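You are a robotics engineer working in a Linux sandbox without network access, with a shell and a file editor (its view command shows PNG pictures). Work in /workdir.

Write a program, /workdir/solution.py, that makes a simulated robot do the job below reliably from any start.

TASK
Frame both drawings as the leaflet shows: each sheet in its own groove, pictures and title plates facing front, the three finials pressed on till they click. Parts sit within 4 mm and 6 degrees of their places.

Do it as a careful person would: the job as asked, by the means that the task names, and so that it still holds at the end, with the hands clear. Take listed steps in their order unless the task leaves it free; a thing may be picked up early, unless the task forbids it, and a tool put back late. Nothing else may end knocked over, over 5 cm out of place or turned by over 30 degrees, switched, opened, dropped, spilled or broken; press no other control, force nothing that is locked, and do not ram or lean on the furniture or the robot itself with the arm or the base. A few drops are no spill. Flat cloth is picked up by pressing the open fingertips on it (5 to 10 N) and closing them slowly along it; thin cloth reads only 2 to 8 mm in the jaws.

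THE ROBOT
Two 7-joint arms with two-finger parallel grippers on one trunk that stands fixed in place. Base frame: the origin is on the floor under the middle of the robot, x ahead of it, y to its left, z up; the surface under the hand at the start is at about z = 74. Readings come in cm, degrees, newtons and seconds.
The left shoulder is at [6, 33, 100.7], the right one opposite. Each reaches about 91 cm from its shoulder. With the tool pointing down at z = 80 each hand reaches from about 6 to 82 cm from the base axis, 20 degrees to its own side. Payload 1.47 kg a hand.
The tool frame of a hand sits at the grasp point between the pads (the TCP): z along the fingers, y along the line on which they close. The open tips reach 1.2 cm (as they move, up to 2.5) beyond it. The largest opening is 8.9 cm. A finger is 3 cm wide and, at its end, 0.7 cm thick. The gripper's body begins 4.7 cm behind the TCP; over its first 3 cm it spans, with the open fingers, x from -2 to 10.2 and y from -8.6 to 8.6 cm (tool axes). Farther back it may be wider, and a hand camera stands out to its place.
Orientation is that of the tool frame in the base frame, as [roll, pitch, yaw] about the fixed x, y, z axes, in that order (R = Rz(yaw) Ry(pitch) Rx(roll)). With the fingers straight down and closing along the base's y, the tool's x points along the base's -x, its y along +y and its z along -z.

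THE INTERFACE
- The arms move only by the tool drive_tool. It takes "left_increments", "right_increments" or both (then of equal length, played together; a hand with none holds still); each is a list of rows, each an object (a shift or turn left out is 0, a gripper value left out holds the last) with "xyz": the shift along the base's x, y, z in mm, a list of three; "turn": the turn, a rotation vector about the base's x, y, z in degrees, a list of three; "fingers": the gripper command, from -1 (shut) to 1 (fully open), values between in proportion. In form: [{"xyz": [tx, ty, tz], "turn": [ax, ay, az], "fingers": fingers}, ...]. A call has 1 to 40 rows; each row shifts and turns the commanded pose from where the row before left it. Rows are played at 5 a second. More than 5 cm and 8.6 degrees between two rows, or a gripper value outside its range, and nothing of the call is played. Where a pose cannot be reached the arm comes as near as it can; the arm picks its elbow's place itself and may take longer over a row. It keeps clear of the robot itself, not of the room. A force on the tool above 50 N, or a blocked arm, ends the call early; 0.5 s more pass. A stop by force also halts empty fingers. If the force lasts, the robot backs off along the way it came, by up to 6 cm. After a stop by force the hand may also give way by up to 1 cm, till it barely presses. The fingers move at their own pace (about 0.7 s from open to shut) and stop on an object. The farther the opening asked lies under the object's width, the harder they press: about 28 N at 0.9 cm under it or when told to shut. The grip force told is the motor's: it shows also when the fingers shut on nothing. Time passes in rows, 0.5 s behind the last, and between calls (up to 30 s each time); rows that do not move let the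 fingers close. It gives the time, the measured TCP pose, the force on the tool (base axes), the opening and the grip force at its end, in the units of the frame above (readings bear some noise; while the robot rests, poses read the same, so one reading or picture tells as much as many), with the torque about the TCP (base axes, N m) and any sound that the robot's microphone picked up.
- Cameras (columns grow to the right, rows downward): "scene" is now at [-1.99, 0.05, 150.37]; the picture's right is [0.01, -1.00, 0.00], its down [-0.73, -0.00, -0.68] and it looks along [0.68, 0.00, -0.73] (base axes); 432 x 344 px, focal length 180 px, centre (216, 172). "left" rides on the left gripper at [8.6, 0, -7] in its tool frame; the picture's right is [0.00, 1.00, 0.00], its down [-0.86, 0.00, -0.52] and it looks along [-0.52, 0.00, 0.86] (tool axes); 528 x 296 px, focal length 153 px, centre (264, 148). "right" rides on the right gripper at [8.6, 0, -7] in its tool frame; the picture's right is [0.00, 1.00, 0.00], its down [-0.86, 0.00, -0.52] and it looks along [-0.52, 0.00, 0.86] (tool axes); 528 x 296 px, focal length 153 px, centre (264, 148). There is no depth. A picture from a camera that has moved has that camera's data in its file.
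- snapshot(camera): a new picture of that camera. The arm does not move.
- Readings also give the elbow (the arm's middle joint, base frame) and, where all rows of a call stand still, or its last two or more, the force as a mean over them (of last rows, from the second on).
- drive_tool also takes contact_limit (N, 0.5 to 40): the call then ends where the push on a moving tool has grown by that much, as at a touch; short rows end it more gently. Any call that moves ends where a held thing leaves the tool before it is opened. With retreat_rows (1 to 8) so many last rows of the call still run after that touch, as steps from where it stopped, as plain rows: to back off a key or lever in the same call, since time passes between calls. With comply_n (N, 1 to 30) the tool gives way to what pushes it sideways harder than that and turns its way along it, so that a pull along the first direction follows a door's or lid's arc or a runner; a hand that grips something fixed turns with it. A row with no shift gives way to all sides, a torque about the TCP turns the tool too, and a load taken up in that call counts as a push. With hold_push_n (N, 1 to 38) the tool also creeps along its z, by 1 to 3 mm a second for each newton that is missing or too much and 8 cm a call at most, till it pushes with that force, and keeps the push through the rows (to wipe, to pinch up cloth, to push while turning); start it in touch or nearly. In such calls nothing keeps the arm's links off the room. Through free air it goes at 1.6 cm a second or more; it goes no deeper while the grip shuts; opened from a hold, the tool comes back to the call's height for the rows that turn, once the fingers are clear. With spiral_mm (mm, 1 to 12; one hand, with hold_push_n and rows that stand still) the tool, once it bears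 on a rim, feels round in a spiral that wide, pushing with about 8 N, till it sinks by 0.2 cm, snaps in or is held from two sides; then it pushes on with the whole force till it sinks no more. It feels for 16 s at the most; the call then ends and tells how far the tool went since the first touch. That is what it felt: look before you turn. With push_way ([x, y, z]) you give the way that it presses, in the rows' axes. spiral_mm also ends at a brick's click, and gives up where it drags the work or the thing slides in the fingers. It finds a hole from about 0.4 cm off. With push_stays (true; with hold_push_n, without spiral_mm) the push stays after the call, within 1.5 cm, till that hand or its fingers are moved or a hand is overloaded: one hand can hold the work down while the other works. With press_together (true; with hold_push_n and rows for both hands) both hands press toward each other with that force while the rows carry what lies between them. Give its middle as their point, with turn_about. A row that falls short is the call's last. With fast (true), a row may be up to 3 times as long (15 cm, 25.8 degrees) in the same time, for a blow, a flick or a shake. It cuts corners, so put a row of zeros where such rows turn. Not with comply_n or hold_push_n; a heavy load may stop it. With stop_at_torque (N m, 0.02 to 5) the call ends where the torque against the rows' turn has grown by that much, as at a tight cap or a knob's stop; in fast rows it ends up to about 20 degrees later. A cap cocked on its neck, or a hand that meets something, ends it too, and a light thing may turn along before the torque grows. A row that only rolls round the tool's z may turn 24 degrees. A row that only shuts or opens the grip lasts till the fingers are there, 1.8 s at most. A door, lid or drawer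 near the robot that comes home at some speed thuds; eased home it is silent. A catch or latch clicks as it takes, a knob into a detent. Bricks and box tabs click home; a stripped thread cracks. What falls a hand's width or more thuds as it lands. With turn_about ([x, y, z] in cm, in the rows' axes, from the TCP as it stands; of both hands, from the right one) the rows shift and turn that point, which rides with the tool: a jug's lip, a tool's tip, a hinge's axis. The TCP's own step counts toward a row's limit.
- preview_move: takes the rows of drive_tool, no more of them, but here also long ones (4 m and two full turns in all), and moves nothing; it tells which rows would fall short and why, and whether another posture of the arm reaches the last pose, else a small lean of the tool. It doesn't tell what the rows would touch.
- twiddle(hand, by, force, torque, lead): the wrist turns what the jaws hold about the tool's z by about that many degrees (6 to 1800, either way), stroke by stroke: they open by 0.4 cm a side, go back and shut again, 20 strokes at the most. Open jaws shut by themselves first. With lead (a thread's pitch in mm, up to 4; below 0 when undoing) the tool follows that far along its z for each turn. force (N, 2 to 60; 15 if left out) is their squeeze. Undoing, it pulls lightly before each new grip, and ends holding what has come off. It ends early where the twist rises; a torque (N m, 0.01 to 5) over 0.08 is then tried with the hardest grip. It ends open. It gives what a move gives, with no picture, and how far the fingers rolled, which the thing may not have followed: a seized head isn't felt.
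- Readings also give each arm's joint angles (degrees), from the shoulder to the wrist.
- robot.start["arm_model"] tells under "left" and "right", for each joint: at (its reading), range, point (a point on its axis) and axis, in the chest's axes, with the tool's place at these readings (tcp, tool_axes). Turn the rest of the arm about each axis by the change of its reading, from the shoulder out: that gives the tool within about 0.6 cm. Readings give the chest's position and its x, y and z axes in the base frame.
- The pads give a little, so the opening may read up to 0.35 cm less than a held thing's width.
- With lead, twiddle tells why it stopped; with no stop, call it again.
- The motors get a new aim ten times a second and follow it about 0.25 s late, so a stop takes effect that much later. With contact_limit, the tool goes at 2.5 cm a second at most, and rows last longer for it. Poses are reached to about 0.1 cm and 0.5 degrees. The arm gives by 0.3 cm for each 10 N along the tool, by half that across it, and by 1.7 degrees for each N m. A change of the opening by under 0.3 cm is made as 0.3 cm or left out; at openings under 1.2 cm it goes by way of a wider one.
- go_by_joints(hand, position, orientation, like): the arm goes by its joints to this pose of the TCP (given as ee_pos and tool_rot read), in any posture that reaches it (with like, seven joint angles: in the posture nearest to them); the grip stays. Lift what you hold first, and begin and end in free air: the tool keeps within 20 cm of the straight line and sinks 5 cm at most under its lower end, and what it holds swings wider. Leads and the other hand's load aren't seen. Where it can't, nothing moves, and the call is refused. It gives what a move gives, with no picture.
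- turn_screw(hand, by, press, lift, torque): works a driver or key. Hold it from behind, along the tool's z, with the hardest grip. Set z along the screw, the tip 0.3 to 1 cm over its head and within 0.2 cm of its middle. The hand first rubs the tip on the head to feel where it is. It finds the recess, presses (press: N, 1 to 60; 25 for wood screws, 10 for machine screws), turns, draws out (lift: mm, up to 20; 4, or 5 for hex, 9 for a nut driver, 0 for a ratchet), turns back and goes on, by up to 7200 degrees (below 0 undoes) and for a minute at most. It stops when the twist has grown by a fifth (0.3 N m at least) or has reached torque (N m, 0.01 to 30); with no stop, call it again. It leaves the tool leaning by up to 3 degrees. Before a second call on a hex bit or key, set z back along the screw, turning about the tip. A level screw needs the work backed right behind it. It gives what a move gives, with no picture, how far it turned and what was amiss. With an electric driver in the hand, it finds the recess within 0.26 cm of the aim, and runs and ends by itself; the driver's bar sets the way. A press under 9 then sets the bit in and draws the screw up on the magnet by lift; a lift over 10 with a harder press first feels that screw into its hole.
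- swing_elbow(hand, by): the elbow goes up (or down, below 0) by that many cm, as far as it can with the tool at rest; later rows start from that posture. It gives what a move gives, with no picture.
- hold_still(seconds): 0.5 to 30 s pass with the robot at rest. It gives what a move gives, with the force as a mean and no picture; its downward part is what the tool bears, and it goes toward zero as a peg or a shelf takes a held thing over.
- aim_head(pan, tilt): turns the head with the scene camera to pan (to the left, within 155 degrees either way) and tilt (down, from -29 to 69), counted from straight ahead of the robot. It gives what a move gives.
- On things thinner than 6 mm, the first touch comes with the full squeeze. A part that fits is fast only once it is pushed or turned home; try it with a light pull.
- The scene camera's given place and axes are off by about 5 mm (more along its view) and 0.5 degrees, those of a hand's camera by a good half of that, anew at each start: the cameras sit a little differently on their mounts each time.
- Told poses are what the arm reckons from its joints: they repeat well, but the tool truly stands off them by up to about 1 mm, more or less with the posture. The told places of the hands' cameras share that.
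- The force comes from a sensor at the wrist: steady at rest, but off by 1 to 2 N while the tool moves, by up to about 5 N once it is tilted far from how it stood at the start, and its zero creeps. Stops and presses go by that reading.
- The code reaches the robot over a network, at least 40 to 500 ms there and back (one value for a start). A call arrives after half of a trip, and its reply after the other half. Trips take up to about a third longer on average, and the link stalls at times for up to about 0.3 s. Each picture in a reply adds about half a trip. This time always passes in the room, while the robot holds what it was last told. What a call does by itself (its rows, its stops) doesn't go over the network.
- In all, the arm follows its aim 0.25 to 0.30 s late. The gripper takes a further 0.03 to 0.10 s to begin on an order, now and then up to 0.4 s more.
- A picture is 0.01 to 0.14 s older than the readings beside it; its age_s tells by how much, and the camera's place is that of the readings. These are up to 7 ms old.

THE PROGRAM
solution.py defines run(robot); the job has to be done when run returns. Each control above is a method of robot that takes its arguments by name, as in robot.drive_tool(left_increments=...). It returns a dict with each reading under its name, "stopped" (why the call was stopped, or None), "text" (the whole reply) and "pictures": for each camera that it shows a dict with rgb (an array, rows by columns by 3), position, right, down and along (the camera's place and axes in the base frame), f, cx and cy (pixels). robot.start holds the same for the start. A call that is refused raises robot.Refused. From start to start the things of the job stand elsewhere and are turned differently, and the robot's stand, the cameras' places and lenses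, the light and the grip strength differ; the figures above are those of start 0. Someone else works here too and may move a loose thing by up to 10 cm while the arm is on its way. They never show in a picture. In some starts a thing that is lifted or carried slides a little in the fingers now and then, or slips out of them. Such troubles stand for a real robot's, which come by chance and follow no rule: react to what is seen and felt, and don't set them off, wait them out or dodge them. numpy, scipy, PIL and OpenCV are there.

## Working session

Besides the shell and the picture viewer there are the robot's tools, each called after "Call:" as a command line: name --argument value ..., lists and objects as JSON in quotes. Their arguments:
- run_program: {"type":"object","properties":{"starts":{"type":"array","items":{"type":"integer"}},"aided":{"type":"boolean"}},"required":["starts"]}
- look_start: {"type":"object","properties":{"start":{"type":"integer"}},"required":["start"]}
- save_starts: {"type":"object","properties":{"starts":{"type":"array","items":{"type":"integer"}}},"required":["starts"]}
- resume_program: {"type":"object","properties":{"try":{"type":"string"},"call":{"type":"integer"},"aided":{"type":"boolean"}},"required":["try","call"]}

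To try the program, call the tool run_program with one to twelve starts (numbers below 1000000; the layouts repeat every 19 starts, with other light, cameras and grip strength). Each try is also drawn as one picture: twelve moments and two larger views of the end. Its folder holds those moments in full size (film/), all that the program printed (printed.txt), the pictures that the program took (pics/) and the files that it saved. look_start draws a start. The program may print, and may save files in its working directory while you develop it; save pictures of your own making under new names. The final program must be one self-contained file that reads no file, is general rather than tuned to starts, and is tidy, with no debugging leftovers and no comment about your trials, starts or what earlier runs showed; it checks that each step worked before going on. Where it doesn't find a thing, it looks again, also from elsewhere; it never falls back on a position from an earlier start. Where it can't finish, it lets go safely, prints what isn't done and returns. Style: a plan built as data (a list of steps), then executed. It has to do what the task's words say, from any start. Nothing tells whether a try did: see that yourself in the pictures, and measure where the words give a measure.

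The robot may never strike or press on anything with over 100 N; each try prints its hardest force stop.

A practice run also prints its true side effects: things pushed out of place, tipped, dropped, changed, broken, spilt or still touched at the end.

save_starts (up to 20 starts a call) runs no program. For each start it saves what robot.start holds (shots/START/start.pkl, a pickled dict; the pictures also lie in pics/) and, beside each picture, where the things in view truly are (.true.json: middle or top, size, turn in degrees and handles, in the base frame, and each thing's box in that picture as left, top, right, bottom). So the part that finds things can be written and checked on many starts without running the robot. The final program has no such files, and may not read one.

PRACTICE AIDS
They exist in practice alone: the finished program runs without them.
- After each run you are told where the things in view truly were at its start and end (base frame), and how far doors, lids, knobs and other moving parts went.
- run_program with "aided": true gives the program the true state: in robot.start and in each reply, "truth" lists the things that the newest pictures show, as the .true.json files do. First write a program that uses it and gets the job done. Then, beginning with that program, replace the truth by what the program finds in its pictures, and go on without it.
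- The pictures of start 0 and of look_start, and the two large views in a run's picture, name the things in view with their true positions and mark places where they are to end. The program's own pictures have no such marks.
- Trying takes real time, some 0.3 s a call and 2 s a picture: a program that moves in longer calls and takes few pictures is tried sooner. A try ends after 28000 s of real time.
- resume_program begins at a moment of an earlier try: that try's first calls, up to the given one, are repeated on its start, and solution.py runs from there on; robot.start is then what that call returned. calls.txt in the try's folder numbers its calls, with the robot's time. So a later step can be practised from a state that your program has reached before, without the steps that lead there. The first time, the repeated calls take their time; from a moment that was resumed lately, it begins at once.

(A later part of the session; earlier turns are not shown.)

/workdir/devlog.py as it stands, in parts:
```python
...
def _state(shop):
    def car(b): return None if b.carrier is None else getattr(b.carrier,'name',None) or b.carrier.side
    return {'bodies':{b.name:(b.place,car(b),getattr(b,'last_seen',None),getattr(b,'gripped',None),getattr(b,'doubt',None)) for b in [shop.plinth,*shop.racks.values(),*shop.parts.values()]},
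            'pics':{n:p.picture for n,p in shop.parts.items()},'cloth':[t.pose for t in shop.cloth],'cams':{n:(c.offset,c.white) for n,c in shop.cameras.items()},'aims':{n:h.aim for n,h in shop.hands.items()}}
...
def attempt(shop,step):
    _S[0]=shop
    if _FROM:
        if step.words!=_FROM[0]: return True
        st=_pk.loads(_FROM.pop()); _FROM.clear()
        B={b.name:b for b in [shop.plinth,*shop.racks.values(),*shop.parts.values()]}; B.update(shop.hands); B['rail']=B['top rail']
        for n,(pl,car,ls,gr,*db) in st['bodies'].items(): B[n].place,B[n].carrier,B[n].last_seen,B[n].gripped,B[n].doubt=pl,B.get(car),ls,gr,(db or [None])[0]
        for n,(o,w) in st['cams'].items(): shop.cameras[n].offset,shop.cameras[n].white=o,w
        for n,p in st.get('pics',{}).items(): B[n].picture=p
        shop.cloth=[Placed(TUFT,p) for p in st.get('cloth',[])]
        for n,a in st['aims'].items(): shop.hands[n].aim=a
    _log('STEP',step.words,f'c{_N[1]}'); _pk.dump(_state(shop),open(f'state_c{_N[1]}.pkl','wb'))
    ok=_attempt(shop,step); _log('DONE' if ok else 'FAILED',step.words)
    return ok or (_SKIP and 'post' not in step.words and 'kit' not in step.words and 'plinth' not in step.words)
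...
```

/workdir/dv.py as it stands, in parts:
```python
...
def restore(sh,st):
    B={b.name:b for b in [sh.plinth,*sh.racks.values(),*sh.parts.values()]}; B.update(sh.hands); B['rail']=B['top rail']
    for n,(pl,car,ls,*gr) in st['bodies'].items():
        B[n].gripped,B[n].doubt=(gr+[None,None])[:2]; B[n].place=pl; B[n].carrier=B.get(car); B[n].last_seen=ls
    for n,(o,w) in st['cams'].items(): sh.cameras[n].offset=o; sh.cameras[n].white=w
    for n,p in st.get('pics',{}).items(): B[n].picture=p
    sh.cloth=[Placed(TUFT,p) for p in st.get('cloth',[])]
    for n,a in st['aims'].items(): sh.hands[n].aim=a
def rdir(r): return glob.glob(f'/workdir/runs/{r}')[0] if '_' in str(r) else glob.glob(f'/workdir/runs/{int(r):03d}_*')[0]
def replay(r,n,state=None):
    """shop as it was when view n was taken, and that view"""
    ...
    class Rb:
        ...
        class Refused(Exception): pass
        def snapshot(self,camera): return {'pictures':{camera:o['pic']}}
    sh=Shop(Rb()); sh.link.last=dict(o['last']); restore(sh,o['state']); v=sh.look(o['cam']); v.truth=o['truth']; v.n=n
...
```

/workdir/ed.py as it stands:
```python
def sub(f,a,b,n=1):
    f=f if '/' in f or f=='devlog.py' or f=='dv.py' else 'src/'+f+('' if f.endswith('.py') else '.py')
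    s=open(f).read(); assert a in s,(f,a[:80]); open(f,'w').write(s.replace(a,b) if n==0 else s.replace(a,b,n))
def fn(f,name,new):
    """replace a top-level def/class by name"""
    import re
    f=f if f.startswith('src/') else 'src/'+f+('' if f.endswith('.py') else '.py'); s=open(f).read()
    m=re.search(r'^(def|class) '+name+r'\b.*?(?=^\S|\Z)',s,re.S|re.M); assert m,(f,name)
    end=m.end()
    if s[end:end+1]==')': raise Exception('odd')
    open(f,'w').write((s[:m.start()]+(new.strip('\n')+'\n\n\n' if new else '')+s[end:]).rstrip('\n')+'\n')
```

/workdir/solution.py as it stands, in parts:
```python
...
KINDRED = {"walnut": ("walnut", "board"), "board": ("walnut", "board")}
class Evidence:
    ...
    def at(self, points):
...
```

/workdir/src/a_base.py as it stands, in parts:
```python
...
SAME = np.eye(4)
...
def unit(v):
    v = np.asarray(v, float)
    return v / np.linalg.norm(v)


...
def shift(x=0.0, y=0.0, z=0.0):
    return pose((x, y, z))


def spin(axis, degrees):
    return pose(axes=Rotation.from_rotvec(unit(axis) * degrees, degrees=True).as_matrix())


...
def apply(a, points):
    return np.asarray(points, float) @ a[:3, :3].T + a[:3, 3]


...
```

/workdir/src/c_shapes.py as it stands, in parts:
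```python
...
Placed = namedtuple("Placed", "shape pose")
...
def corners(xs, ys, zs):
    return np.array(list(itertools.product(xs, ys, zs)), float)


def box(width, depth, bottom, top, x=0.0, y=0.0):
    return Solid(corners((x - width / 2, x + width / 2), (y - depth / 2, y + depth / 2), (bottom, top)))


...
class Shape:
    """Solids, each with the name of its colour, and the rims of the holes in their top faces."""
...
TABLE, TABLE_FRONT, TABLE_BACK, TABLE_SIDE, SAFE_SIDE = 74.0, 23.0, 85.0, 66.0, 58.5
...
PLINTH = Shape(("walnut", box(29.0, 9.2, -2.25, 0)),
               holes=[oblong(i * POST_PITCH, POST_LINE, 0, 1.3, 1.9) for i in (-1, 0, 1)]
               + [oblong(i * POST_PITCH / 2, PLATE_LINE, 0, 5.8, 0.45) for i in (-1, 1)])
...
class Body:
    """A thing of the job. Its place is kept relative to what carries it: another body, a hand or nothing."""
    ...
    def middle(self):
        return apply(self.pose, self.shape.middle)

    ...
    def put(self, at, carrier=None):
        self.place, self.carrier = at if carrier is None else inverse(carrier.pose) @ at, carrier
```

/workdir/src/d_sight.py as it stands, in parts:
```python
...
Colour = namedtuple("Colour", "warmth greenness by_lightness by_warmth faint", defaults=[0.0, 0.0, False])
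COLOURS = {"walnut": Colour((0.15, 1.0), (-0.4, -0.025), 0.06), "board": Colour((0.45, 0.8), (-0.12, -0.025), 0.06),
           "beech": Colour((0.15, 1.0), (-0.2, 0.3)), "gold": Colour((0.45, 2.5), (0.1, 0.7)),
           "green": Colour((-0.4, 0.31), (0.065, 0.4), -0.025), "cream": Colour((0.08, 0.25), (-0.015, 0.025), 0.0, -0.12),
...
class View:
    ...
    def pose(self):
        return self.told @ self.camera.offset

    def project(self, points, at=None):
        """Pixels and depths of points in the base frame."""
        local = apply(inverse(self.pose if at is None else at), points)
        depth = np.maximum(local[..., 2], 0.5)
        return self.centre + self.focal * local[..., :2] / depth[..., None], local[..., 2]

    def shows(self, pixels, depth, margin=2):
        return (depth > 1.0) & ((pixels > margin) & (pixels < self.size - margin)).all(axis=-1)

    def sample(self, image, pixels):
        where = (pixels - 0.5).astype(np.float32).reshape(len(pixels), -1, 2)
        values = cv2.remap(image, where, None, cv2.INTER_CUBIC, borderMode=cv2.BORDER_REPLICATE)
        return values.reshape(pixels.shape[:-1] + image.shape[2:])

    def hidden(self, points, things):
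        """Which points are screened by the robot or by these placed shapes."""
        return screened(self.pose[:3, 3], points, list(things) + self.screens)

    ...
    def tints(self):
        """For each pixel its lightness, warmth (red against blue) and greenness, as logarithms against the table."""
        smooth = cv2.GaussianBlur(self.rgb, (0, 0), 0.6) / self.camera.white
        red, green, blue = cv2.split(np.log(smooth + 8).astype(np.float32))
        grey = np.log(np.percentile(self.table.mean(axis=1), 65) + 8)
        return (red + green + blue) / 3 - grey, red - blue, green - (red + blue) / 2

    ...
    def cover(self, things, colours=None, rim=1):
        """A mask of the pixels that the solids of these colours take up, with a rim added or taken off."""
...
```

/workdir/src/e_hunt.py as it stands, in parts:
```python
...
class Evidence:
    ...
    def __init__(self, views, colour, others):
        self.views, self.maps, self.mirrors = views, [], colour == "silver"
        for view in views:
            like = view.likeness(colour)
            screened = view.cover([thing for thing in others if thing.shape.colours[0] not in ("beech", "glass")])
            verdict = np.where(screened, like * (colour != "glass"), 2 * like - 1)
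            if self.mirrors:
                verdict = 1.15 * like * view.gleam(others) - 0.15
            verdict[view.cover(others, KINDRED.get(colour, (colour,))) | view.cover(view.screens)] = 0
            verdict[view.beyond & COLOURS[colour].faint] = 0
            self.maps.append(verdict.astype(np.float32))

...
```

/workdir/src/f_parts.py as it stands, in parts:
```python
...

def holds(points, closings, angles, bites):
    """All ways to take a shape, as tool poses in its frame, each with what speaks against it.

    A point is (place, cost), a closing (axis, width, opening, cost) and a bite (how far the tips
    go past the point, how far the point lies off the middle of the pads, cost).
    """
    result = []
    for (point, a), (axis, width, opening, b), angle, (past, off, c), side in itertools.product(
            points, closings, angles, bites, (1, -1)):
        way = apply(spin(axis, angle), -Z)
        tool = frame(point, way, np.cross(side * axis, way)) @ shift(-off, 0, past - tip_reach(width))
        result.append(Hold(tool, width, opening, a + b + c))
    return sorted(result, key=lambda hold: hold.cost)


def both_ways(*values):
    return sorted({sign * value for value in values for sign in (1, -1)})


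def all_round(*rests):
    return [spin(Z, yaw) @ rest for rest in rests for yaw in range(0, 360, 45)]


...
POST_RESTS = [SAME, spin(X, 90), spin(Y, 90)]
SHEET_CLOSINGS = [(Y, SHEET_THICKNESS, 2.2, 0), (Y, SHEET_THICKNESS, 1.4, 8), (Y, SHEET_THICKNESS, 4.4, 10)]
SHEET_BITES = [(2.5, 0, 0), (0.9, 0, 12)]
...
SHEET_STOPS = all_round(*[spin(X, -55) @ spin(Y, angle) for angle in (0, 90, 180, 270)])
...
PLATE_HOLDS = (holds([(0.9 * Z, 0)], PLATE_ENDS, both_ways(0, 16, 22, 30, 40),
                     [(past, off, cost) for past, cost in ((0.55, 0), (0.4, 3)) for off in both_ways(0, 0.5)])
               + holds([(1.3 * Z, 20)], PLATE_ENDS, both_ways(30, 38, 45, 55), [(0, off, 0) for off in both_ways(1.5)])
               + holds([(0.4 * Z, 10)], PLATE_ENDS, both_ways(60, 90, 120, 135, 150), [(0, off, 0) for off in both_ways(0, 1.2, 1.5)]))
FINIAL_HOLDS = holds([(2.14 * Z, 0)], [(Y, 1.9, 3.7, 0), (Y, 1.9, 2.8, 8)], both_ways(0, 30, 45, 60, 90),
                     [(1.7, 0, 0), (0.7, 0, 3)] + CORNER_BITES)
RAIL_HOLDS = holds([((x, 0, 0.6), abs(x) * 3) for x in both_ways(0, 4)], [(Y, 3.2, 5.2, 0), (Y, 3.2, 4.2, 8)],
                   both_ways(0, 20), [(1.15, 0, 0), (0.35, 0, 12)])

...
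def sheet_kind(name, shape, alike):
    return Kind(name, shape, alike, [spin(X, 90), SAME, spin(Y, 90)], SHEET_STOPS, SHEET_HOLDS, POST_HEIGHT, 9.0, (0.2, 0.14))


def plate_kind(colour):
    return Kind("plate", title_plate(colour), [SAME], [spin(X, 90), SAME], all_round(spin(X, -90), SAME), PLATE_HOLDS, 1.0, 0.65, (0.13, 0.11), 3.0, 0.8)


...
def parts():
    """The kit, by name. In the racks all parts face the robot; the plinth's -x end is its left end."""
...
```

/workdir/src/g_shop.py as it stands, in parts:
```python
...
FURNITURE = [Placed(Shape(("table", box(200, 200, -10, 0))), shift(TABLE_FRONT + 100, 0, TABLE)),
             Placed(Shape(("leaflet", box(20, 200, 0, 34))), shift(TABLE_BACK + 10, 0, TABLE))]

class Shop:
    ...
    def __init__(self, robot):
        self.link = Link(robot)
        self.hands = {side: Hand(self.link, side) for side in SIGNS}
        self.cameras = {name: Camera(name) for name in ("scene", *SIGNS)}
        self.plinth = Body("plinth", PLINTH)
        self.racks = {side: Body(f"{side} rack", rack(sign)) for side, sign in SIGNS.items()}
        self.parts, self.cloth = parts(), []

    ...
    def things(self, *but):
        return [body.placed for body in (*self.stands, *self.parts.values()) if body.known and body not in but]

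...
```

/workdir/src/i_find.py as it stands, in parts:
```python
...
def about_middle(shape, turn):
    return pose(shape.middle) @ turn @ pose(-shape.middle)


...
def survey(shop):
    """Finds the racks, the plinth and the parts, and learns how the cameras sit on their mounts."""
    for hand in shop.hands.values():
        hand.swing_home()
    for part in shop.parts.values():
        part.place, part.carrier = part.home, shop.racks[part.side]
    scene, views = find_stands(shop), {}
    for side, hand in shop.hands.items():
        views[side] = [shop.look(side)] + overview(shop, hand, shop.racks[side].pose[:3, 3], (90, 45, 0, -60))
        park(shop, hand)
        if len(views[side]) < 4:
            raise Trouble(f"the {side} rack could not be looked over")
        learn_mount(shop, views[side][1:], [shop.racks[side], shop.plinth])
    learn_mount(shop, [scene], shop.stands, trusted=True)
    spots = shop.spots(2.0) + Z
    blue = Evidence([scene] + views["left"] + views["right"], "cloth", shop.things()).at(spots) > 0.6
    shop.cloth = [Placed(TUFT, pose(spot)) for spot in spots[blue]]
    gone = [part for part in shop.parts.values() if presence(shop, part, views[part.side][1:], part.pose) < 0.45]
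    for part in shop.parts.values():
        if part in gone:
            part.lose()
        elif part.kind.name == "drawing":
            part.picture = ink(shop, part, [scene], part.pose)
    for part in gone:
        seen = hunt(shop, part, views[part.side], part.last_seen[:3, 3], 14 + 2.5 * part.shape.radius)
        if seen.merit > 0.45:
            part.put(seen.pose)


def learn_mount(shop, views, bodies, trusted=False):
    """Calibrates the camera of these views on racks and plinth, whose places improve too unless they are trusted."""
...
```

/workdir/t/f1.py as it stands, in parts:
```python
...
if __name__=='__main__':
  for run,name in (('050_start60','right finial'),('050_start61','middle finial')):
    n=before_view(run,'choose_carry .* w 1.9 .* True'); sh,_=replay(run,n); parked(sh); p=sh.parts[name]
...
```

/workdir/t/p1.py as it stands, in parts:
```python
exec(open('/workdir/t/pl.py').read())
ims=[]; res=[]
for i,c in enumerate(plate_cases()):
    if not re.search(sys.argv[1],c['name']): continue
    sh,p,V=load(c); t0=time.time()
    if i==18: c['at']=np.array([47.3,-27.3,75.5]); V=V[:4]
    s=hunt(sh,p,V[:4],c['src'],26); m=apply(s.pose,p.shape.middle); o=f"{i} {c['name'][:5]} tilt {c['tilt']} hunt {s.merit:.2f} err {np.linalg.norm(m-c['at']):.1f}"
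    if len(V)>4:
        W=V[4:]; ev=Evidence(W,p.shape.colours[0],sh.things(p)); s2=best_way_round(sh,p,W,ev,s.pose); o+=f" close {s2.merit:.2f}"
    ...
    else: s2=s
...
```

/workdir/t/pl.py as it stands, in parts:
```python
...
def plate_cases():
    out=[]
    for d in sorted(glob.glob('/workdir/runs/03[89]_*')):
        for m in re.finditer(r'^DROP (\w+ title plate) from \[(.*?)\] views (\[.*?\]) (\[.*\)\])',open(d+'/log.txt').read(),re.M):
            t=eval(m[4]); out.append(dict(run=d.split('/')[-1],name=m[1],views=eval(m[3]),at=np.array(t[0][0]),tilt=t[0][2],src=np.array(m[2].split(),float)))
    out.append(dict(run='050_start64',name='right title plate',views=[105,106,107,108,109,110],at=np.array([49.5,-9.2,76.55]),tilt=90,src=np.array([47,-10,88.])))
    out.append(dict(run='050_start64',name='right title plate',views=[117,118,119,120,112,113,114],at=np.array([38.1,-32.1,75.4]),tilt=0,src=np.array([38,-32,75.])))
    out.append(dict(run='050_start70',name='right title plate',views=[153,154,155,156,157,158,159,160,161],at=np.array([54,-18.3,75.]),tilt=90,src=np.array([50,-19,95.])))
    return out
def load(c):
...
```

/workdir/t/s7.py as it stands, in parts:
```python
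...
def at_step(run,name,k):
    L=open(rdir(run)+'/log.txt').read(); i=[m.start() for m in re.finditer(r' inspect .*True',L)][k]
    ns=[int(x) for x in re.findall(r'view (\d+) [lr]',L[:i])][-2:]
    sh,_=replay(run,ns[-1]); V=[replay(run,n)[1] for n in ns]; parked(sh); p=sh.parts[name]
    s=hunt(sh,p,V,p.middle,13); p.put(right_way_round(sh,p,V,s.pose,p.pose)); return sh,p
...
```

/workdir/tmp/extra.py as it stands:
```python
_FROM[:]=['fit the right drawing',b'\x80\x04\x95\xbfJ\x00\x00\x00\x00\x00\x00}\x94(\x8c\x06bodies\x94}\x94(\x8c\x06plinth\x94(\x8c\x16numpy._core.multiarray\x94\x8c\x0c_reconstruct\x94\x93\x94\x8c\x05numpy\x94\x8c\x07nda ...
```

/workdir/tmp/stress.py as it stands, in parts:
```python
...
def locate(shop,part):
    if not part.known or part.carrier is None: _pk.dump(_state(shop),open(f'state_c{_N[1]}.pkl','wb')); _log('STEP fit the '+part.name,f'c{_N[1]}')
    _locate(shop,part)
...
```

View /workdir/tmp/m.png

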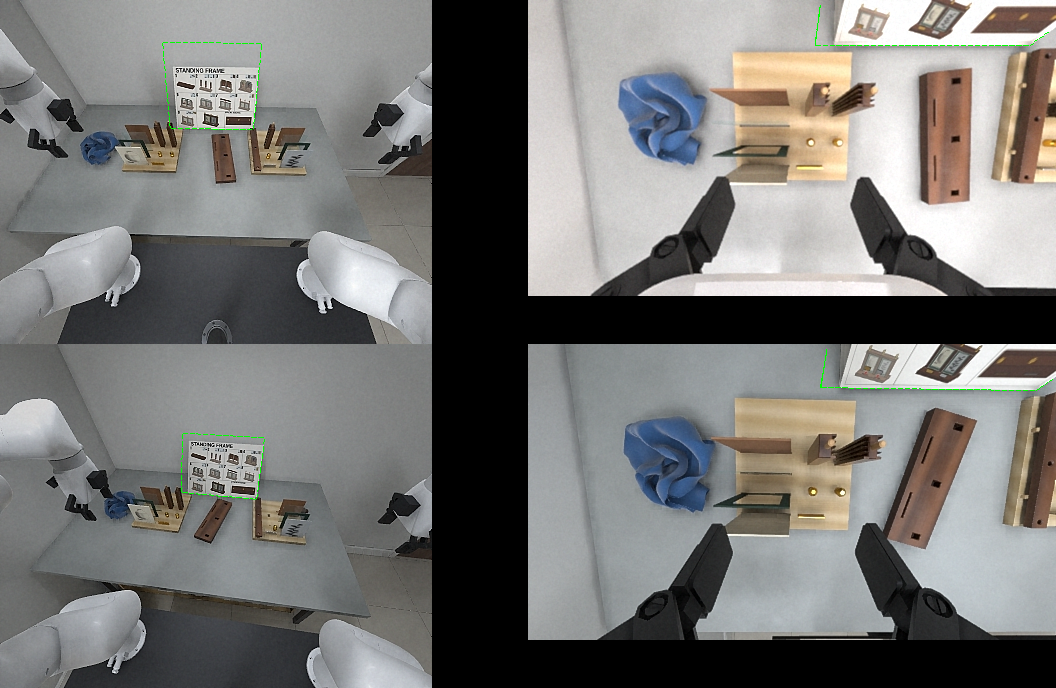

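```bash
cd /workdir; ./py - <<'E'
from ed import *
sub('c_shapes','''TUFT =''','''LEAFLET = Shape(("paper", box(48, 0.5, 0, 32)))
TUFT =''')
sub('g_shop','''             Placed(Shape(("leaflet", box(20, 200, 0, 34))), shift(TABLE_BACK + 10, 0, TABLE))]''','''             Placed(Shape(("wall", box(20, 200, 0, 100))), shift(TABLE_BACK + 18, 0, TABLE))]''')
sub('g_shop','''        self.plinth = Body("plinth", PLINTH)
''','''        self.plinth, self.leaflet = Body("plinth", PLINTH), Body("leaflet", LEAFLET)
''')
sub('g_shop','(*self.stands, *self.parts.values()) if','(*self.stands, self.leaflet, *self.parts.values()) if')
sub('i_find','''    learn_mount(shop, [scene], shop.stands, trusted=True)
''','''    learn_mount(shop, [scene], shop.stands, trusted=True)
    shop.leaflet.put(shift(max(body.middle[0] for body in shop.racks.values()) + 15.7, shop.midline, TABLE) @ spin(Y, 30) @ spin(Z, -90))
''')
sub('e_hunt','view.cover(others, KINDRED.get(colour, (colour,)))','view.cover(others, ("paper", *KINDRED.get(colour, [colour])))')
sub('d_sight','"gold": Colour((0.45, 2.5), (0.1, 0.7))','"gold": Colour((0.22, 2.5), (0.11, 0.7), 0.05)')
sub('f_parts','def holds(points, closings, angles, bites):','def holds(points, closings, angles, bites, straight=-Z):')
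sub('f_parts','apply(spin(axis, angle), -Z)','apply(spin(axis, angle), straight)')
sub('f_parts','''both_ways(0, 1.2, 1.5)]))
''','''both_ways(0, 1.2, 1.5)])
               + holds([((x, 0, 0.4), 30) for x in both_ways(0, 2)], [(Z, 2.8, 4.2, 0)], range(0, 360, 45),
                       [(0, off, 0) for off in both_ways(0, 1.5)], X))
PLATE_HOLDS.sort(key=lambda hold: hold.cost)
''')
sub('f_parts','[SAME], [spin(X, 90), SAME], all_round(spin(X, -90), SAME)','[SAME], FLAT_RESTS, all_round(spin(X, -90), SAME)')
sub('f_parts','alike, [spin(X, 90), SAME, spin(Y, 90)], SHEET_STOPS','alike, FLAT_RESTS, SHEET_STOPS')
sub('f_parts','''SHEET_CLOSINGS =''','''FLAT_RESTS = [spin(X, 90), SAME, spin(Y, 90)]
SHEET_CLOSINGS =''')
sub('devlog.py','''for b in [shop.plinth,*shop.racks.values(),*shop.parts.values()]},''','''for b in [shop.plinth,shop.leaflet,*shop.racks.values(),*shop.parts.values()]},''')
sub('devlog.py','''B={b.name:b for b in [shop.plinth,''','''B={b.name:b for b in [shop.leaflet,shop.plinth,''')
sub('devlog.py','''        for n,a in st['aims'].items(): shop.hands[n].aim=a
''','''        for n,a in st['aims'].items(): shop.hands[n].aim=a
        if not shop.leaflet.known: shop.leaflet.put(shift(max(b.middle[0] for b in shop.racks.values()) + 15.7, shop.midline, TABLE) @ spin(Y, 30) @ spin(Z, -90))
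''')
sub('dv.py','''B={b.name:b for b in [sh.plinth,''','''B={b.name:b for b in [sh.leaflet,sh.plinth,''')
sub('dv.py','''    for n,a in st['aims'].items(): sh.hands[n].aim=a
''','''    for n,a in st['aims'].items(): sh.hands[n].aim=a
    if not sh.leaflet.known and all(b.known for b in sh.racks.values()): sh.leaflet.put(shift(max(b.middle[0] for b in sh.racks.values()) + 15.7, sh.midline, TABLE) @ spin(Y, 30) @ spin(Z, -90))
''')
sub('dv.py','''        def snapshot(self,camera)''','''        def preview_move(self,**k): return {}
        def snapshot(self,camera)''')
E
(./py t/p1.py left > tmp/o1.txt &  ./py t/p1.py right; wait; cat tmp/o1.txt) | cut -c1-90
./py - <<'E'
exec(open('/workdir/t/pl.py').read())
C=plate_cases(); R=dict(pickle.load(open('tmp/plates_left.pkl','rb'))+pickle.load(open('tmp/plates_right.pkl','rb')))
def energy(sh,p,view,at):
    points=apply(at,corners(np.linspace(-2.2,2.2,36),[-0.15],np.linspace(0.6,1.3,4))).reshape(36,4,3)
    px,d=view.project(points); facing=unit(points[18,2]-view.pose[:3,3])@at[:3,1]; sc=view.focal/d.mean()
    if facing<0.3 or not view.shows(px,d).all() or view.hidden(points[::5,1],sh.things(p)).any(): return None
    L=view.sample(view.tints[0],px).mean(axis=1); x=np.linspace(-1,1,36); L=L-np.polyval(np.polyfit(x,L,2),x)
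    return f'{1000*L.std():.0f}({sc:.0f},{facing:.1f})'
for i,c in enumerate(C):
    sh,p,V=load(c); at=R[i]; V=V[1:]
    o=[]
    for t in [SAME]+[about_middle(p.shape,spin(a,180)) for a in (Y,Z,X)]:
        o.append(' '.join(e for e in (energy(sh,p,v,at@t) for v in V[:7]) if e))
    print(i,c['name'][0],' | '.join(o))
E
```

```text
0 right tilt 90 hunt 0.98 err 0.2 close 0.91 0.91 err 0.1 up [0. 1. 0.] 8s
3 right tilt 90 hunt 0.92 err 0.0 close 0.94 0.94 err 0.1 up [ 0. -1.  0.] 8s
7 right tilt 90 hunt 0.78 err 16.9 close 0.44 0.59 err 18.0 up [0.24 0.95 0.21] 13s
10 right tilt 90 hunt 0.96 err 0.1 close 0.68 0.68 err 0.1 up [-0.  1. -0.] 14s
12 right tilt 8 hunt 0.87 err 0.2 close 0.77 0.77 err 0.2 up [0.01 0.2  0.98] 8s
15 right tilt 0 hunt 0.87 err 0.1 close 0.86 0.86 err 0.1 up [-0. -0.  1.] 8s
16 right tilt 90 hunt 0.98 err 0.0 close 0.91 0.91 err 0.2 up [-0.    1.    0.07] 8s
17 right tilt 0 hunt 0.82 err 0.1 close 0.75 0.75 err 0.1 up [0. 0. 1.] 8s
18 right tilt 90 hunt 0.95 err 1.5 7s
1 left  tilt 107 hunt 0.91 err 0.3 close 0.78 0.78 err 0.1 up [0.29 0.91 0.3 ] 7s
2 left  tilt 15 hunt 0.91 err 0.2 close 0.89 0.89 err 0.1 up [0.26 0.   0.97] 8s
4 left  tilt 73 hunt 0.90 err 0.4 close 0.84 0.84 err 0.2 up [ 0.39  0.88 -0.29] 7s
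5 left  tilt 1 hunt 0.88 err 1.6 close 0.50 0.87 err 0.3 up [-0.    0.24  0.97] 15s
6 left  tilt 90 hunt 1.01 err 0.1 close 0.93 0.93 err 0.1 up [-0.  1.  0.] 8s
8 left  tilt 90 hunt 0.93 err 0.1 close 0.87 0.87 err 0.1 up [-0.  1. -0.] 8s
9 left  tilt 1 hunt 0.92 err 0.1 close 0.90 0.90 err 0.1 up [-0. -0.  1.] 8s
11 left  tilt 90 hunt 0.88 err 0.1 close 0.90 0.90 err 0.1 up [-0.  1.  0.] 8s
13 left  tilt 10 hunt 0.55 err 0.1 close 0.67 0.70 err 0.2 up [-0.06 -0.13 -0.99] 14s
14 left  tilt 90 hunt 0.93 err 0.1 close 0.91 0.91 err 0.1 up [-0.  1.  0.] 7s
0 r  |  | 2(5,1.0) 1(5,1.0) 2(5,0.9) 10(8,0.7) 1(9,1.0) | 1(5,1.0) 2(5,1.0) 3(5,0.9) 10(9,0.7) 1(9,1.0)
1 l  |  | 7(4,0.9) 5(5,0.9) 11(5,1.0) 3(8,0.8) 13(9,0.8) | 38(4,0.9) 36(5,0.9) 51(5,1.0) 50(9,0.8) 47(8,0.8)
2 l 50(5,0.3) 20(9,0.7) 31(6,0.4) | 14(8,0.7) 22(6,0.4) |  | 
3 r 4(5,0.9) 3(6,1.0) 2(6,0.9) 9(9,0.8) 2(8,0.7) 5(9,0.7) | 34(5,0.9) 40(6,0.9) 29(6,0.9) 59(8,0.8) 44(9,0.7) 47(8,0.7) |  | 
4 l  |  | 4(4,0.8) 4(5,0.9) 6(5,0.9) 9(9,0.9) 6(7,0.6) 3(6,0.8) | 6(4,0.9) 5(5,0.9) 4(6,0.9) 10(8,0.9) 10(7,0.6) 4(6,0.9)
5 l 13(9,0.6) | 14(8,0.5) | 27(9,0.3) | 13(9,0.3)
6 l  |  | 2(5,1.0) 2(5,1.0) 6(5,0.9) 6(9,0.7) 7(5,0.7) 3(5,1.0) | 34(5,1.0) 43(5,1.0) 45(5,0.9) 15(9,0.7) 13(5,0.7) 46(5,1.0)
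7 r  |  | 5(6,0.8) 7(6,0.7) 4(11,0.4) | 14(6,0.8) 8(6,0.7) 5(11,0.4)
8 l  |  | 5(4,1.0) 2(5,1.0) 4(5,1.0) 21(8,0.9) 6(8,0.7) 7(6,0.7) | 4(4,1.0) 2(5,1.0) 1(5,1.0) 29(8,0.9) 20(9,0.7) 8(6,0.7)
9 l 24(9,0.7) | 12(8,0.7) |  | 
10 r  |  | 1(4,1.0) 0(5,1.0) 1(5,1.0) 8(9,0.9) 2(9,0.7) 4(6,0.7) | 4(4,1.0) 3(5,1.0) 24(5,1.0) 24(9,0.9) 32(9,0.7) 24(6,0.7)
11 l  |  | 4(4,1.0) 7(4,0.9) 6(4,0.9) 16(8,0.8) 11(8,0.7) 10(5,0.9) | 52(4,1.0) 44(4,0.9) 47(4,0.9) 21(9,0.9) 30(9,0.7) 50(5,0.9)
12 r 38(9,0.6) | 7(9,0.5) | 12(9,0.3) | 
13 l  | 21(9,0.4) 9(9,0.7) |  | 
14 l  |  | 2(4,1.0) 2(5,1.0) 3(5,1.0) 8(8,0.7) 8(7,0.7) 4(7,1.0) | 1(4,1.0) 2(5,1.0) 4(5,1.0) 13(9,0.7) 6(7,0.7) 4(7,1.0)
15 r  |  | 19(6,0.3) 20(7,0.5) | 15(7,0.5)
16 r  |  | 2(5,1.0) 1(5,1.0) 3(5,0.9) 7(9,0.6) 4(5,0.7) | 25(5,1.0) 26(5,0.9) 43(5,0.9) 10(9,0.6) 14(5,0.7)
17 r 6(9,0.7) | 39(9,0.7) | 4(9,0.7) | 6(9,0.7)
18 r  |  |  | 
```

```bash
cd /workdir; ./py - <<'E'
exec(open('/workdir/t/pl.py').read())
C=plate_cases(); R=dict(pickle.load(open('tmp/plates_left.pkl','rb'))+pickle.load(open('tmp/plates_right.pkl','rb')))
def energy(sh,p,view,at):
    points=apply(at,corners(np.linspace(-2.3,2.3,38),[-0.15],np.r_[np.linspace(0.65,1.25,4),np.linspace(-0.45,0.15,4)])).reshape(38,8,3)
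    px,d=view.project(points); facing=unit(points[18,2]-view.pose[:3,3])@at[:3,1]; sc=view.focal/d.mean()
    if facing<0.4 or sc<3.5 or not view.shows(px,d).all() or view.hidden(points[::5,1],sh.things(p)).any(): return None
    L=view.sample(view.tints[0],px); r=np.median(np.abs(L-cv2.GaussianBlur(L,(1,0),sigmaX=0.01,sigmaY=3)),axis=0)
    return f'{1000*r[:4].mean():.0f}-{1000*r[4:].mean():.0f}'
for i,c in enumerate(C):
    if i in (7,18): continue
    sh,p,V=load(c); at=R[i]; V=V[1:]
    o=[]
    for t in [SAME]+[about_middle(p.shape,spin(a,180)) for a in (Y,Z,X)]:
        o.append(' '.join(e for e in (energy(sh,p,v,at@t) for v in V[:7]) if e))
    print(i,c['name'][0],c['tilt'],' | '.join(o))
# plates in normal runs: held and seated
for r in ('050_start60','050_start61','050_start63','050_start65','050_start66','050_start67','050_start68'):
    L=open(rdir(r)+'/log.txt').read(); o=[]
    for name in ('left title plate','right title plate'):
        T=L[L.index('STEP fit the '+name):]; T=T[:T.index('DONE')]
        for n in [int(x) for x in re.findall(r'view (\d+) [lr]',T)]:
            sh,v=replay(r,n); p=sh.parts[name]; o.append(str(energy(sh,p,v,p.pose)))
        o.append('|')
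    print(r,*o)
E
```

```text
0 r 90  |  | 1-1 1-2 2-2 5-6 1-1 | 1-1 2-1 2-2 6-5 1-1
1 l 107  |  | 2-32 3-28 3-54 3-58 7-55 | 32-2 28-3 54-3 58-3 55-7
2 l 15 18-16 | 16-18 |  | 
3 r 90 2-26 2-30 2-21 3-67 2-43 3-48 | 26-2 30-2 21-2 67-3 43-2 48-3 |  | 
4 l 73  |  | 2-2 2-3 3-3 5-5 4-4 2-3 | 2-2 3-2 3-3 5-5 4-4 3-2
5 l 1 8-9 | 9-8 |  | 
6 l 90  |  | 1-26 1-44 3-39 4-8 3-10 2-41 | 26-1 44-1 39-3 8-4 10-3 41-2
8 l 90  |  | 3-2 1-1 2-1 7-8 5-5 4-4 | 2-3 1-1 1-2 8-7 5-5 4-4
9 l 1 23-10 |  |  | 
10 r 90  |  | 1-1 0-2 1-19 8-18 2-28 4-20 | 1-1 2-0 19-1 18-8 28-2 20-4
11 l 90  |  | 3-46 5-43 4-36 13-18 10-32 6-32 | 46-3 43-5 36-4 18-13 32-10 32-6
12 r 8 41-6 | 6-41 |  | 
13 l 10  | 6-7 |  | 
14 l 90  |  | 1-1 1-2 2-2 5-6 6-5 2-3 | 1-1 2-1 2-2 6-5 5-6 3-2
15 r 0  |  | 15-6 | 6-15
16 r 90  |  | 1-16 1-22 2-34 5-10 1-10 | 16-1 22-1 34-2 10-5 10-1
17 r 0 4-42 | 42-4 | 4-6 | 6-4
050_start60 61-13 99-10 105-7 56-20 | 45-5 113-3 119-4 63-9 |
050_start61 22-12 51-8 51-8 16-14 | 38-5 70-6 81-7 30-8 |
050_start63 30-7 60-6 45-6 22-11 | 48-11 91-9 105-7 42-13 |
050_start65 37-10 73-7 77-8 23-11 | 45-6 76-4 75-3 38-6 |
050_start66 40-8 33-3 46-4 21-8 | 35-4 86-4 87-3 36-5 |
050_start67 48-11 98-6 89-7 27-14 | 37-11 77-9 66-9 31-16 |
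050_start68 48-7 56-5 59-5 52-5 51-7 | 26-5 72-4 66-4 32-8 |
```

```bash
cd /workdir && ls && wc -l src/*.py && cat src/a_base.py src/b_arm.py
```

```text
cases.py
dev0.py
devlog.py
dv.py
ed.py
geo.py
go.sh
kin.py
lg.sh
lib0.py
mk.sh
mont.py
old
pics
py
res.py
runs
shots
solution.py
src
start0
sumlog.py
t
tmp
tools.py
   124 src/a_base.py
   205 src/b_arm.py
   234 src/c_shapes.py
   251 src/d_sight.py
    92 src/e_hunt.py
   139 src/f_parts.py
    71 src/g_shop.py
   185 src/h_motion.py
   330 src/i_find.py
   149 src/j_plinth.py
   331 src/k_fit.py
   243 src/l_sheets.py
    78 src/z_plan.py
  2432 total
"""Builds the standing double picture frame of the leaflet.

Lengths are in cm and angles in degrees; poses are 4 x 4 matrices in the base frame.
"""
import contextlib
import functools
import itertools
from collections import namedtuple

import cv2
import numpy as np
from scipy import sparse
from scipy.sparse.csgraph import dijkstra
from scipy.spatial import ConvexHull
from scipy.spatial.transform import Rotation

# ---------------------------------------------------------------------------- poses

X, Y, Z = np.eye(3)
SAME = np.eye(4)


class Trouble(Exception):
    """Something did not go as planned; the step at hand may be tried again."""


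class Slipped(Trouble):
    """The thing in the hand is gone."""


class Blocked(Trouble):
    """Something stands in the way; other steps may clear it."""


def unit(v):
    v = np.asarray(v, float)
    return v / np.linalg.norm(v)


def pose(place=(0, 0, 0), axes=None):
    result = np.eye(4)
    result[:3, 3] = place
    if axes is not None:
        result[:3, :3] = axes
    return result


def shift(x=0.0, y=0.0, z=0.0):
    return pose((x, y, z))


def spin(axis, degrees):
    return pose(axes=Rotation.from_rotvec(unit(axis) * degrees, degrees=True).as_matrix())


def inverse(a):
    return pose(-a[:3, :3].T @ a[:3, 3], a[:3, :3].T)


def apply(a, points):
    return np.asarray(points, float) @ a[:3, :3].T + a[:3, 3]


def moved(a, by):
    return pose(a[:3, 3] + by, a[:3, :3])


def at_height(a, z):
    return moved(a, Z * (z - a[2, 3]))


def levelled(a, z):
    """The pose that stands upright at a height, where and as turned as the given one."""
    return at_height(pose(a[:3, 3]) @ spin(Z, bearing(a[:3, 0])), z)


def twist(six):
    """The pose of a shift (three values) and a rotation vector in degrees (three more), or many such poses."""
    result = np.tile(SAME, np.shape(six)[:-1] + (1, 1))
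    result[..., :3, 3] = six[..., :3]
    result[..., :3, :3] = Rotation.from_rotvec(six[..., 3:], degrees=True).as_matrix()
    return result


def untwist(a):
    return np.r_[a[:3, 3], Rotation.from_matrix(a[:3, :3]).as_rotvec(degrees=True)]


def between(a, b):
    """The shift and the turn, in base axes, that lead from pose a to pose b."""
    return b[:3, 3] - a[:3, 3], Rotation.from_matrix(b[:3, :3] @ a[:3, :3].T).as_rotvec(degrees=True)


def apart(a, b):
    return tuple(float(np.linalg.norm(part)) for part in between(a, b))


def blend(a, b, share):
    way, turn = between(a, b)
    return pose(a[:3, 3] + share * way, Rotation.from_rotvec(share * turn, degrees=True).as_matrix() @ a[:3, :3])


def wrap(degrees):
    return (degrees + 180.0) % 360.0 - 180.0


def bearing(v):
    return float(np.degrees(np.arctan2(v[1], v[0])))


def heading(degrees):
    return np.array([np.cos(np.radians(degrees)), np.sin(np.radians(degrees)), 0.0])


def frame(place, z, x):
    """The pose at a place with this z axis and its x axis as near to x as can be."""
    z = unit(z)
    x = unit(x - z * np.dot(x, z))
    return pose(place, np.column_stack([x, np.cross(z, x), z]))


def pointing_down(place, camera_side, lean=0.0):
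    """A tool pose with the camera toward a bearing and the fingers leaning that way too."""
    return frame(place, -Z, heading(camera_side)) @ spin(Y, lean)


# ---------------------------------------------------------------------------- arms

FULL_OPENING = 8.9
ROW_SHIFT, ROW_TURN, MOST_ROWS = 4.0, 8.0, 40
ARM_LENGTH, WRIST_BACK, WRIST_ASIDE = 63.6, 24.7, 7.6


def tip_reach(opening):
    """How far the fingertips stand beyond the TCP."""
    return float(np.interp(opening, [0, 1, 2, 3, 4, 6, 7.5, 8.9], [2.45, 2.52, 2.54, 2.5, 2.42, 2.13, 1.76, 1.24]))


class Chain:
    """The joints of one arm, to tell beforehand what it reaches."""

    def __init__(self, start, side):
        model = start["arm_model"][side]
        chest = pose(start["chest position"], np.array(start["chest axes"]).T)
        self.rest = np.array(model["at"])
        self.low, self.high = (np.array(model["range"], float) + (2, -2)).T
        self.low[3] = 35.0
        self.points = apply(chest, model["point"])
        self.axes = np.array([unit(chest[:3, :3] @ axis) for axis in model["axis"]])
        axes = Rotation.from_matrix(np.array(model["tool_axes"]).T).as_matrix()
        self.tool = chest @ pose(model["tcp"], axes)

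    def forward(self, joints):
        """The tool's pose, and a point and the direction of each joint's axis."""
        turns = Rotation.from_rotvec(self.axes * (joints - self.rest)[:, None], degrees=True).as_matrix()
        link, points, axes = np.eye(4), [], []
        for point, axis, turn in zip(self.points, self.axes, turns):
            points.append(apply(link, point))
            axes.append(link[:3, :3] @ axis)
            link = link @ pose(point - turn @ point, turn)
        return link @ self.tool, np.array(points), np.array(axes)

    def solve(self, goal, joints):
        """Joint angles near the given ones that reach the goal and come no nearer to their stops, or None."""
        joints = np.array(joints, float)
        low, high = np.minimum(self.low, joints), np.maximum(self.high, joints)
        for _ in range(40):
            tool, points, axes = self.forward(joints)
            way, turn = between(tool, goal)
            if np.linalg.norm(way) < 0.05 and np.linalg.norm(turn) < 0.2:
                return joints
            slope = np.vstack([np.radians(np.cross(axes, tool[:3, 3] - points)).T, 0.3 * axes.T])
            for _ in range(2):
                step = slope.T @ np.linalg.solve(slope @ slope.T + 2e-4 * np.eye(6), np.r_[way, 0.3 * turn])
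                slope[:, ((joints <= low) & (step < 0)) | ((joints >= high) & (step > 0))] = 0
            joints = np.clip(joints + step * min(1.0, 25.0 / max(np.abs(step).max(), 1.0)), low, high)
        return None

    def follow(self, path, joints, leap=40):
        """The joint angles at the end of a path, or None where the arm does not go along it smoothly."""
        most_roll, least_wrist = max(75, abs(joints[2]) + 10), min(4, joints[5] - 5)
        for goal in path:
            before, joints = joints, self.solve(goal, joints)
            if joints is None or np.abs(joints - before).max() > leap or abs(joints[2]) > most_roll or joints[5] < least_wrist:
                return None
        return joints

    def within_reach(self, goal):
        """The goal, with the tool leaning outward as far as the arm needs that."""
        for _ in range(20):
            arm = apply(goal, -WRIST_BACK * Z) - self.points[0]
            along = arm @ goal[:3, 2]
            if np.hypot(along, np.sqrt(arm @ arm - along ** 2) - WRIST_ASIDE) < ARM_LENGTH:
                break
            goal = pose(goal[:3, 3], (spin(np.cross(arm, Z), 1.5) @ goal)[:3, :3])
        return goal


def strain(joints):
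    """How awkward a posture is."""
    _, _, roll, elbow, twirl, wrist, last = np.abs(joints)
    excess = np.array([roll - 30, elbow - 138, 50 - elbow, (twirl - 50) / 2, 30 - joints[5], wrist - 135, (last - 150) / 3])
    return 0.4 * excess.clip(0).sum() + 0.03 * (excess[[1, 4, 6]].clip(0) ** 2).sum() + max(last - 166, 0)


def lean(tool):
    return float(np.degrees(np.arccos(np.clip(-tool[2, 2], -1, 1))))


def stations(start, *goals, pace=ROW_SHIFT, sweep=ROW_TURN):
    """Poses a row apart on straight lines through the goals."""
    path = []
    for goal in goals:
        way, turn = apart(start, goal)
        count = max(1, int(np.ceil(way / pace - 1e-3)), int(np.ceil(turn / sweep - 1e-3)))
        path += [blend(start, goal, (i + 1) / count) for i in range(count)]
        start = goal
    return path


def rows_along(path):
    return [{"xyz": (10 * way).tolist(), "turn": turn.tolist()} for way, turn in map(between, path, path[1:])]


class Hand:
    """One arm with its gripper. It keeps count of the pose that it was last told."""

    def __init__(self, link, side):
        self.link, self.side = link, side
        self.sign = 1 if side == "left" else -1
        self.chain = Chain(link.robot.start, side)
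        self.aim = self.pose
        self.park = pointing_down((34, 42 * self.sign, 110), 90 * self.sign)
        self.rest = self.chain.solve(self.park, (-18, -35, 0, 126, 0, 89, 72))

    def reading(self, name):
        return np.array(self.link.last[f"{self.side}_{name}"], float)

    @property
    def pose(self):
        return pose(self.reading("ee_pos"), Rotation.from_euler("xyz", self.reading("tool_rot"), degrees=True).as_matrix())

    @property
    def opening(self):
        return float(self.reading("opening"))

    @property
    def joints(self):
        return self.reading("joint angles")

    @property
    def force(self):
        return self.reading("contact_force")

    def drive(self, rows, **options):
        reply = self.link.call("drive_tool", **{f"{self.side}_increments": rows}, **options)
        if reply["stopped"] and "left the tool" in reply["stopped"]:
            self.aim = self.pose
            raise Slipped(f"the {self.side} hand lost what it held")
        return reply["stopped"]

    def move(self, *goals, pace=ROW_SHIFT, opening=None, rest=0, **options):
        """Goes through the goals on straight lines; tells whether something stopped it."""
        path = [self.aim] + stations(self.aim, *goals, pace=pace, sweep=min(5 * pace, ROW_TURN))
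        path += [path[-1]] * rest
        for first in range(0, len(path) - 1, MOST_ROWS):
            part = path[first:first + MOST_ROWS + 1]
            rows = rows_along(part)
            if opening is not None:
                rows[0]["fingers"] = 2 * opening / FULL_OPENING - 1
            if self.drive(rows, **options):
                fine = [blend(a, b, share) for a, b in zip(part, part[1:]) for share in np.linspace(0, 1, 21)]
                self.aim = min(fine, key=lambda p: np.dot(apart(p, self.pose), (1.0, 0.05)))
                return True
            self.aim = part[-1]
        return False

    def gets_along(self, path):
        """Whether the robot itself expects to keep to a path."""
        marks = [self.aim] + path[::-int(np.ceil(len(path) / MOST_ROWS))][::-1]
        return f"{self.side} hand would fall short" not in self.link.ask("preview_move", **{f"{self.side}_increments": rows_along(marks)})

    def corrected(self, goal):
        """The pose to tell the hand so that it comes to the goal, given by how much it misses its aim now."""
        return goal @ inverse(self.pose) @ self.aim

    def nudge(self, by, **options):
        return self.move(moved(self.aim, by), **options)

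    def fingers(self, opening):
        self.drive([{"fingers": 2 * opening / FULL_OPENING - 1}])

    def swing(self, joints):
        goal = self.chain.forward(np.array(joints, float))[0]
        self.link.call("go_by_joints", hand=self.side, position=goal[:3, 3].tolist(), like=list(map(float, joints)),
                       orientation=Rotation.from_matrix(goal[:3, :3]).as_euler("xyz", degrees=True).tolist())
        self.aim = goal

    def swing_home(self):
        """Goes to the park by the joints, which sets the posture anew. A twisted arm unwinds stretched out."""
        try:
            self.swing(self.rest)
        except Trouble:
            for joints in np.linspace(self.joints, self.rest, 3):
                self.swing((joints[0], 18, joints[2], 68, 0, 94, joints[6]))
            self.swing(self.rest)


class Link:
    """The robot with its last readings and the sounds heard since they were last asked for."""

    def __init__(self, robot):
        self.robot, self.last, self.sounds = robot, robot.start, []

    def ask(self, name, **arguments):
        try:
            return getattr(self.robot, name)(**arguments)
        except self.robot.Refused as refusal:
            raise Trouble(f"{name} was refused: {refusal}") from refusal

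    def call(self, name, **arguments):
        self.last = self.ask(name, **arguments)
        if self.last.get("heard"):
            self.sounds.append(str(self.last["heard"]))
        return self.last

    def heard(self, sound):
        sounds, self.sounds = self.sounds, []
        return any(sound in one for one in sounds)
```

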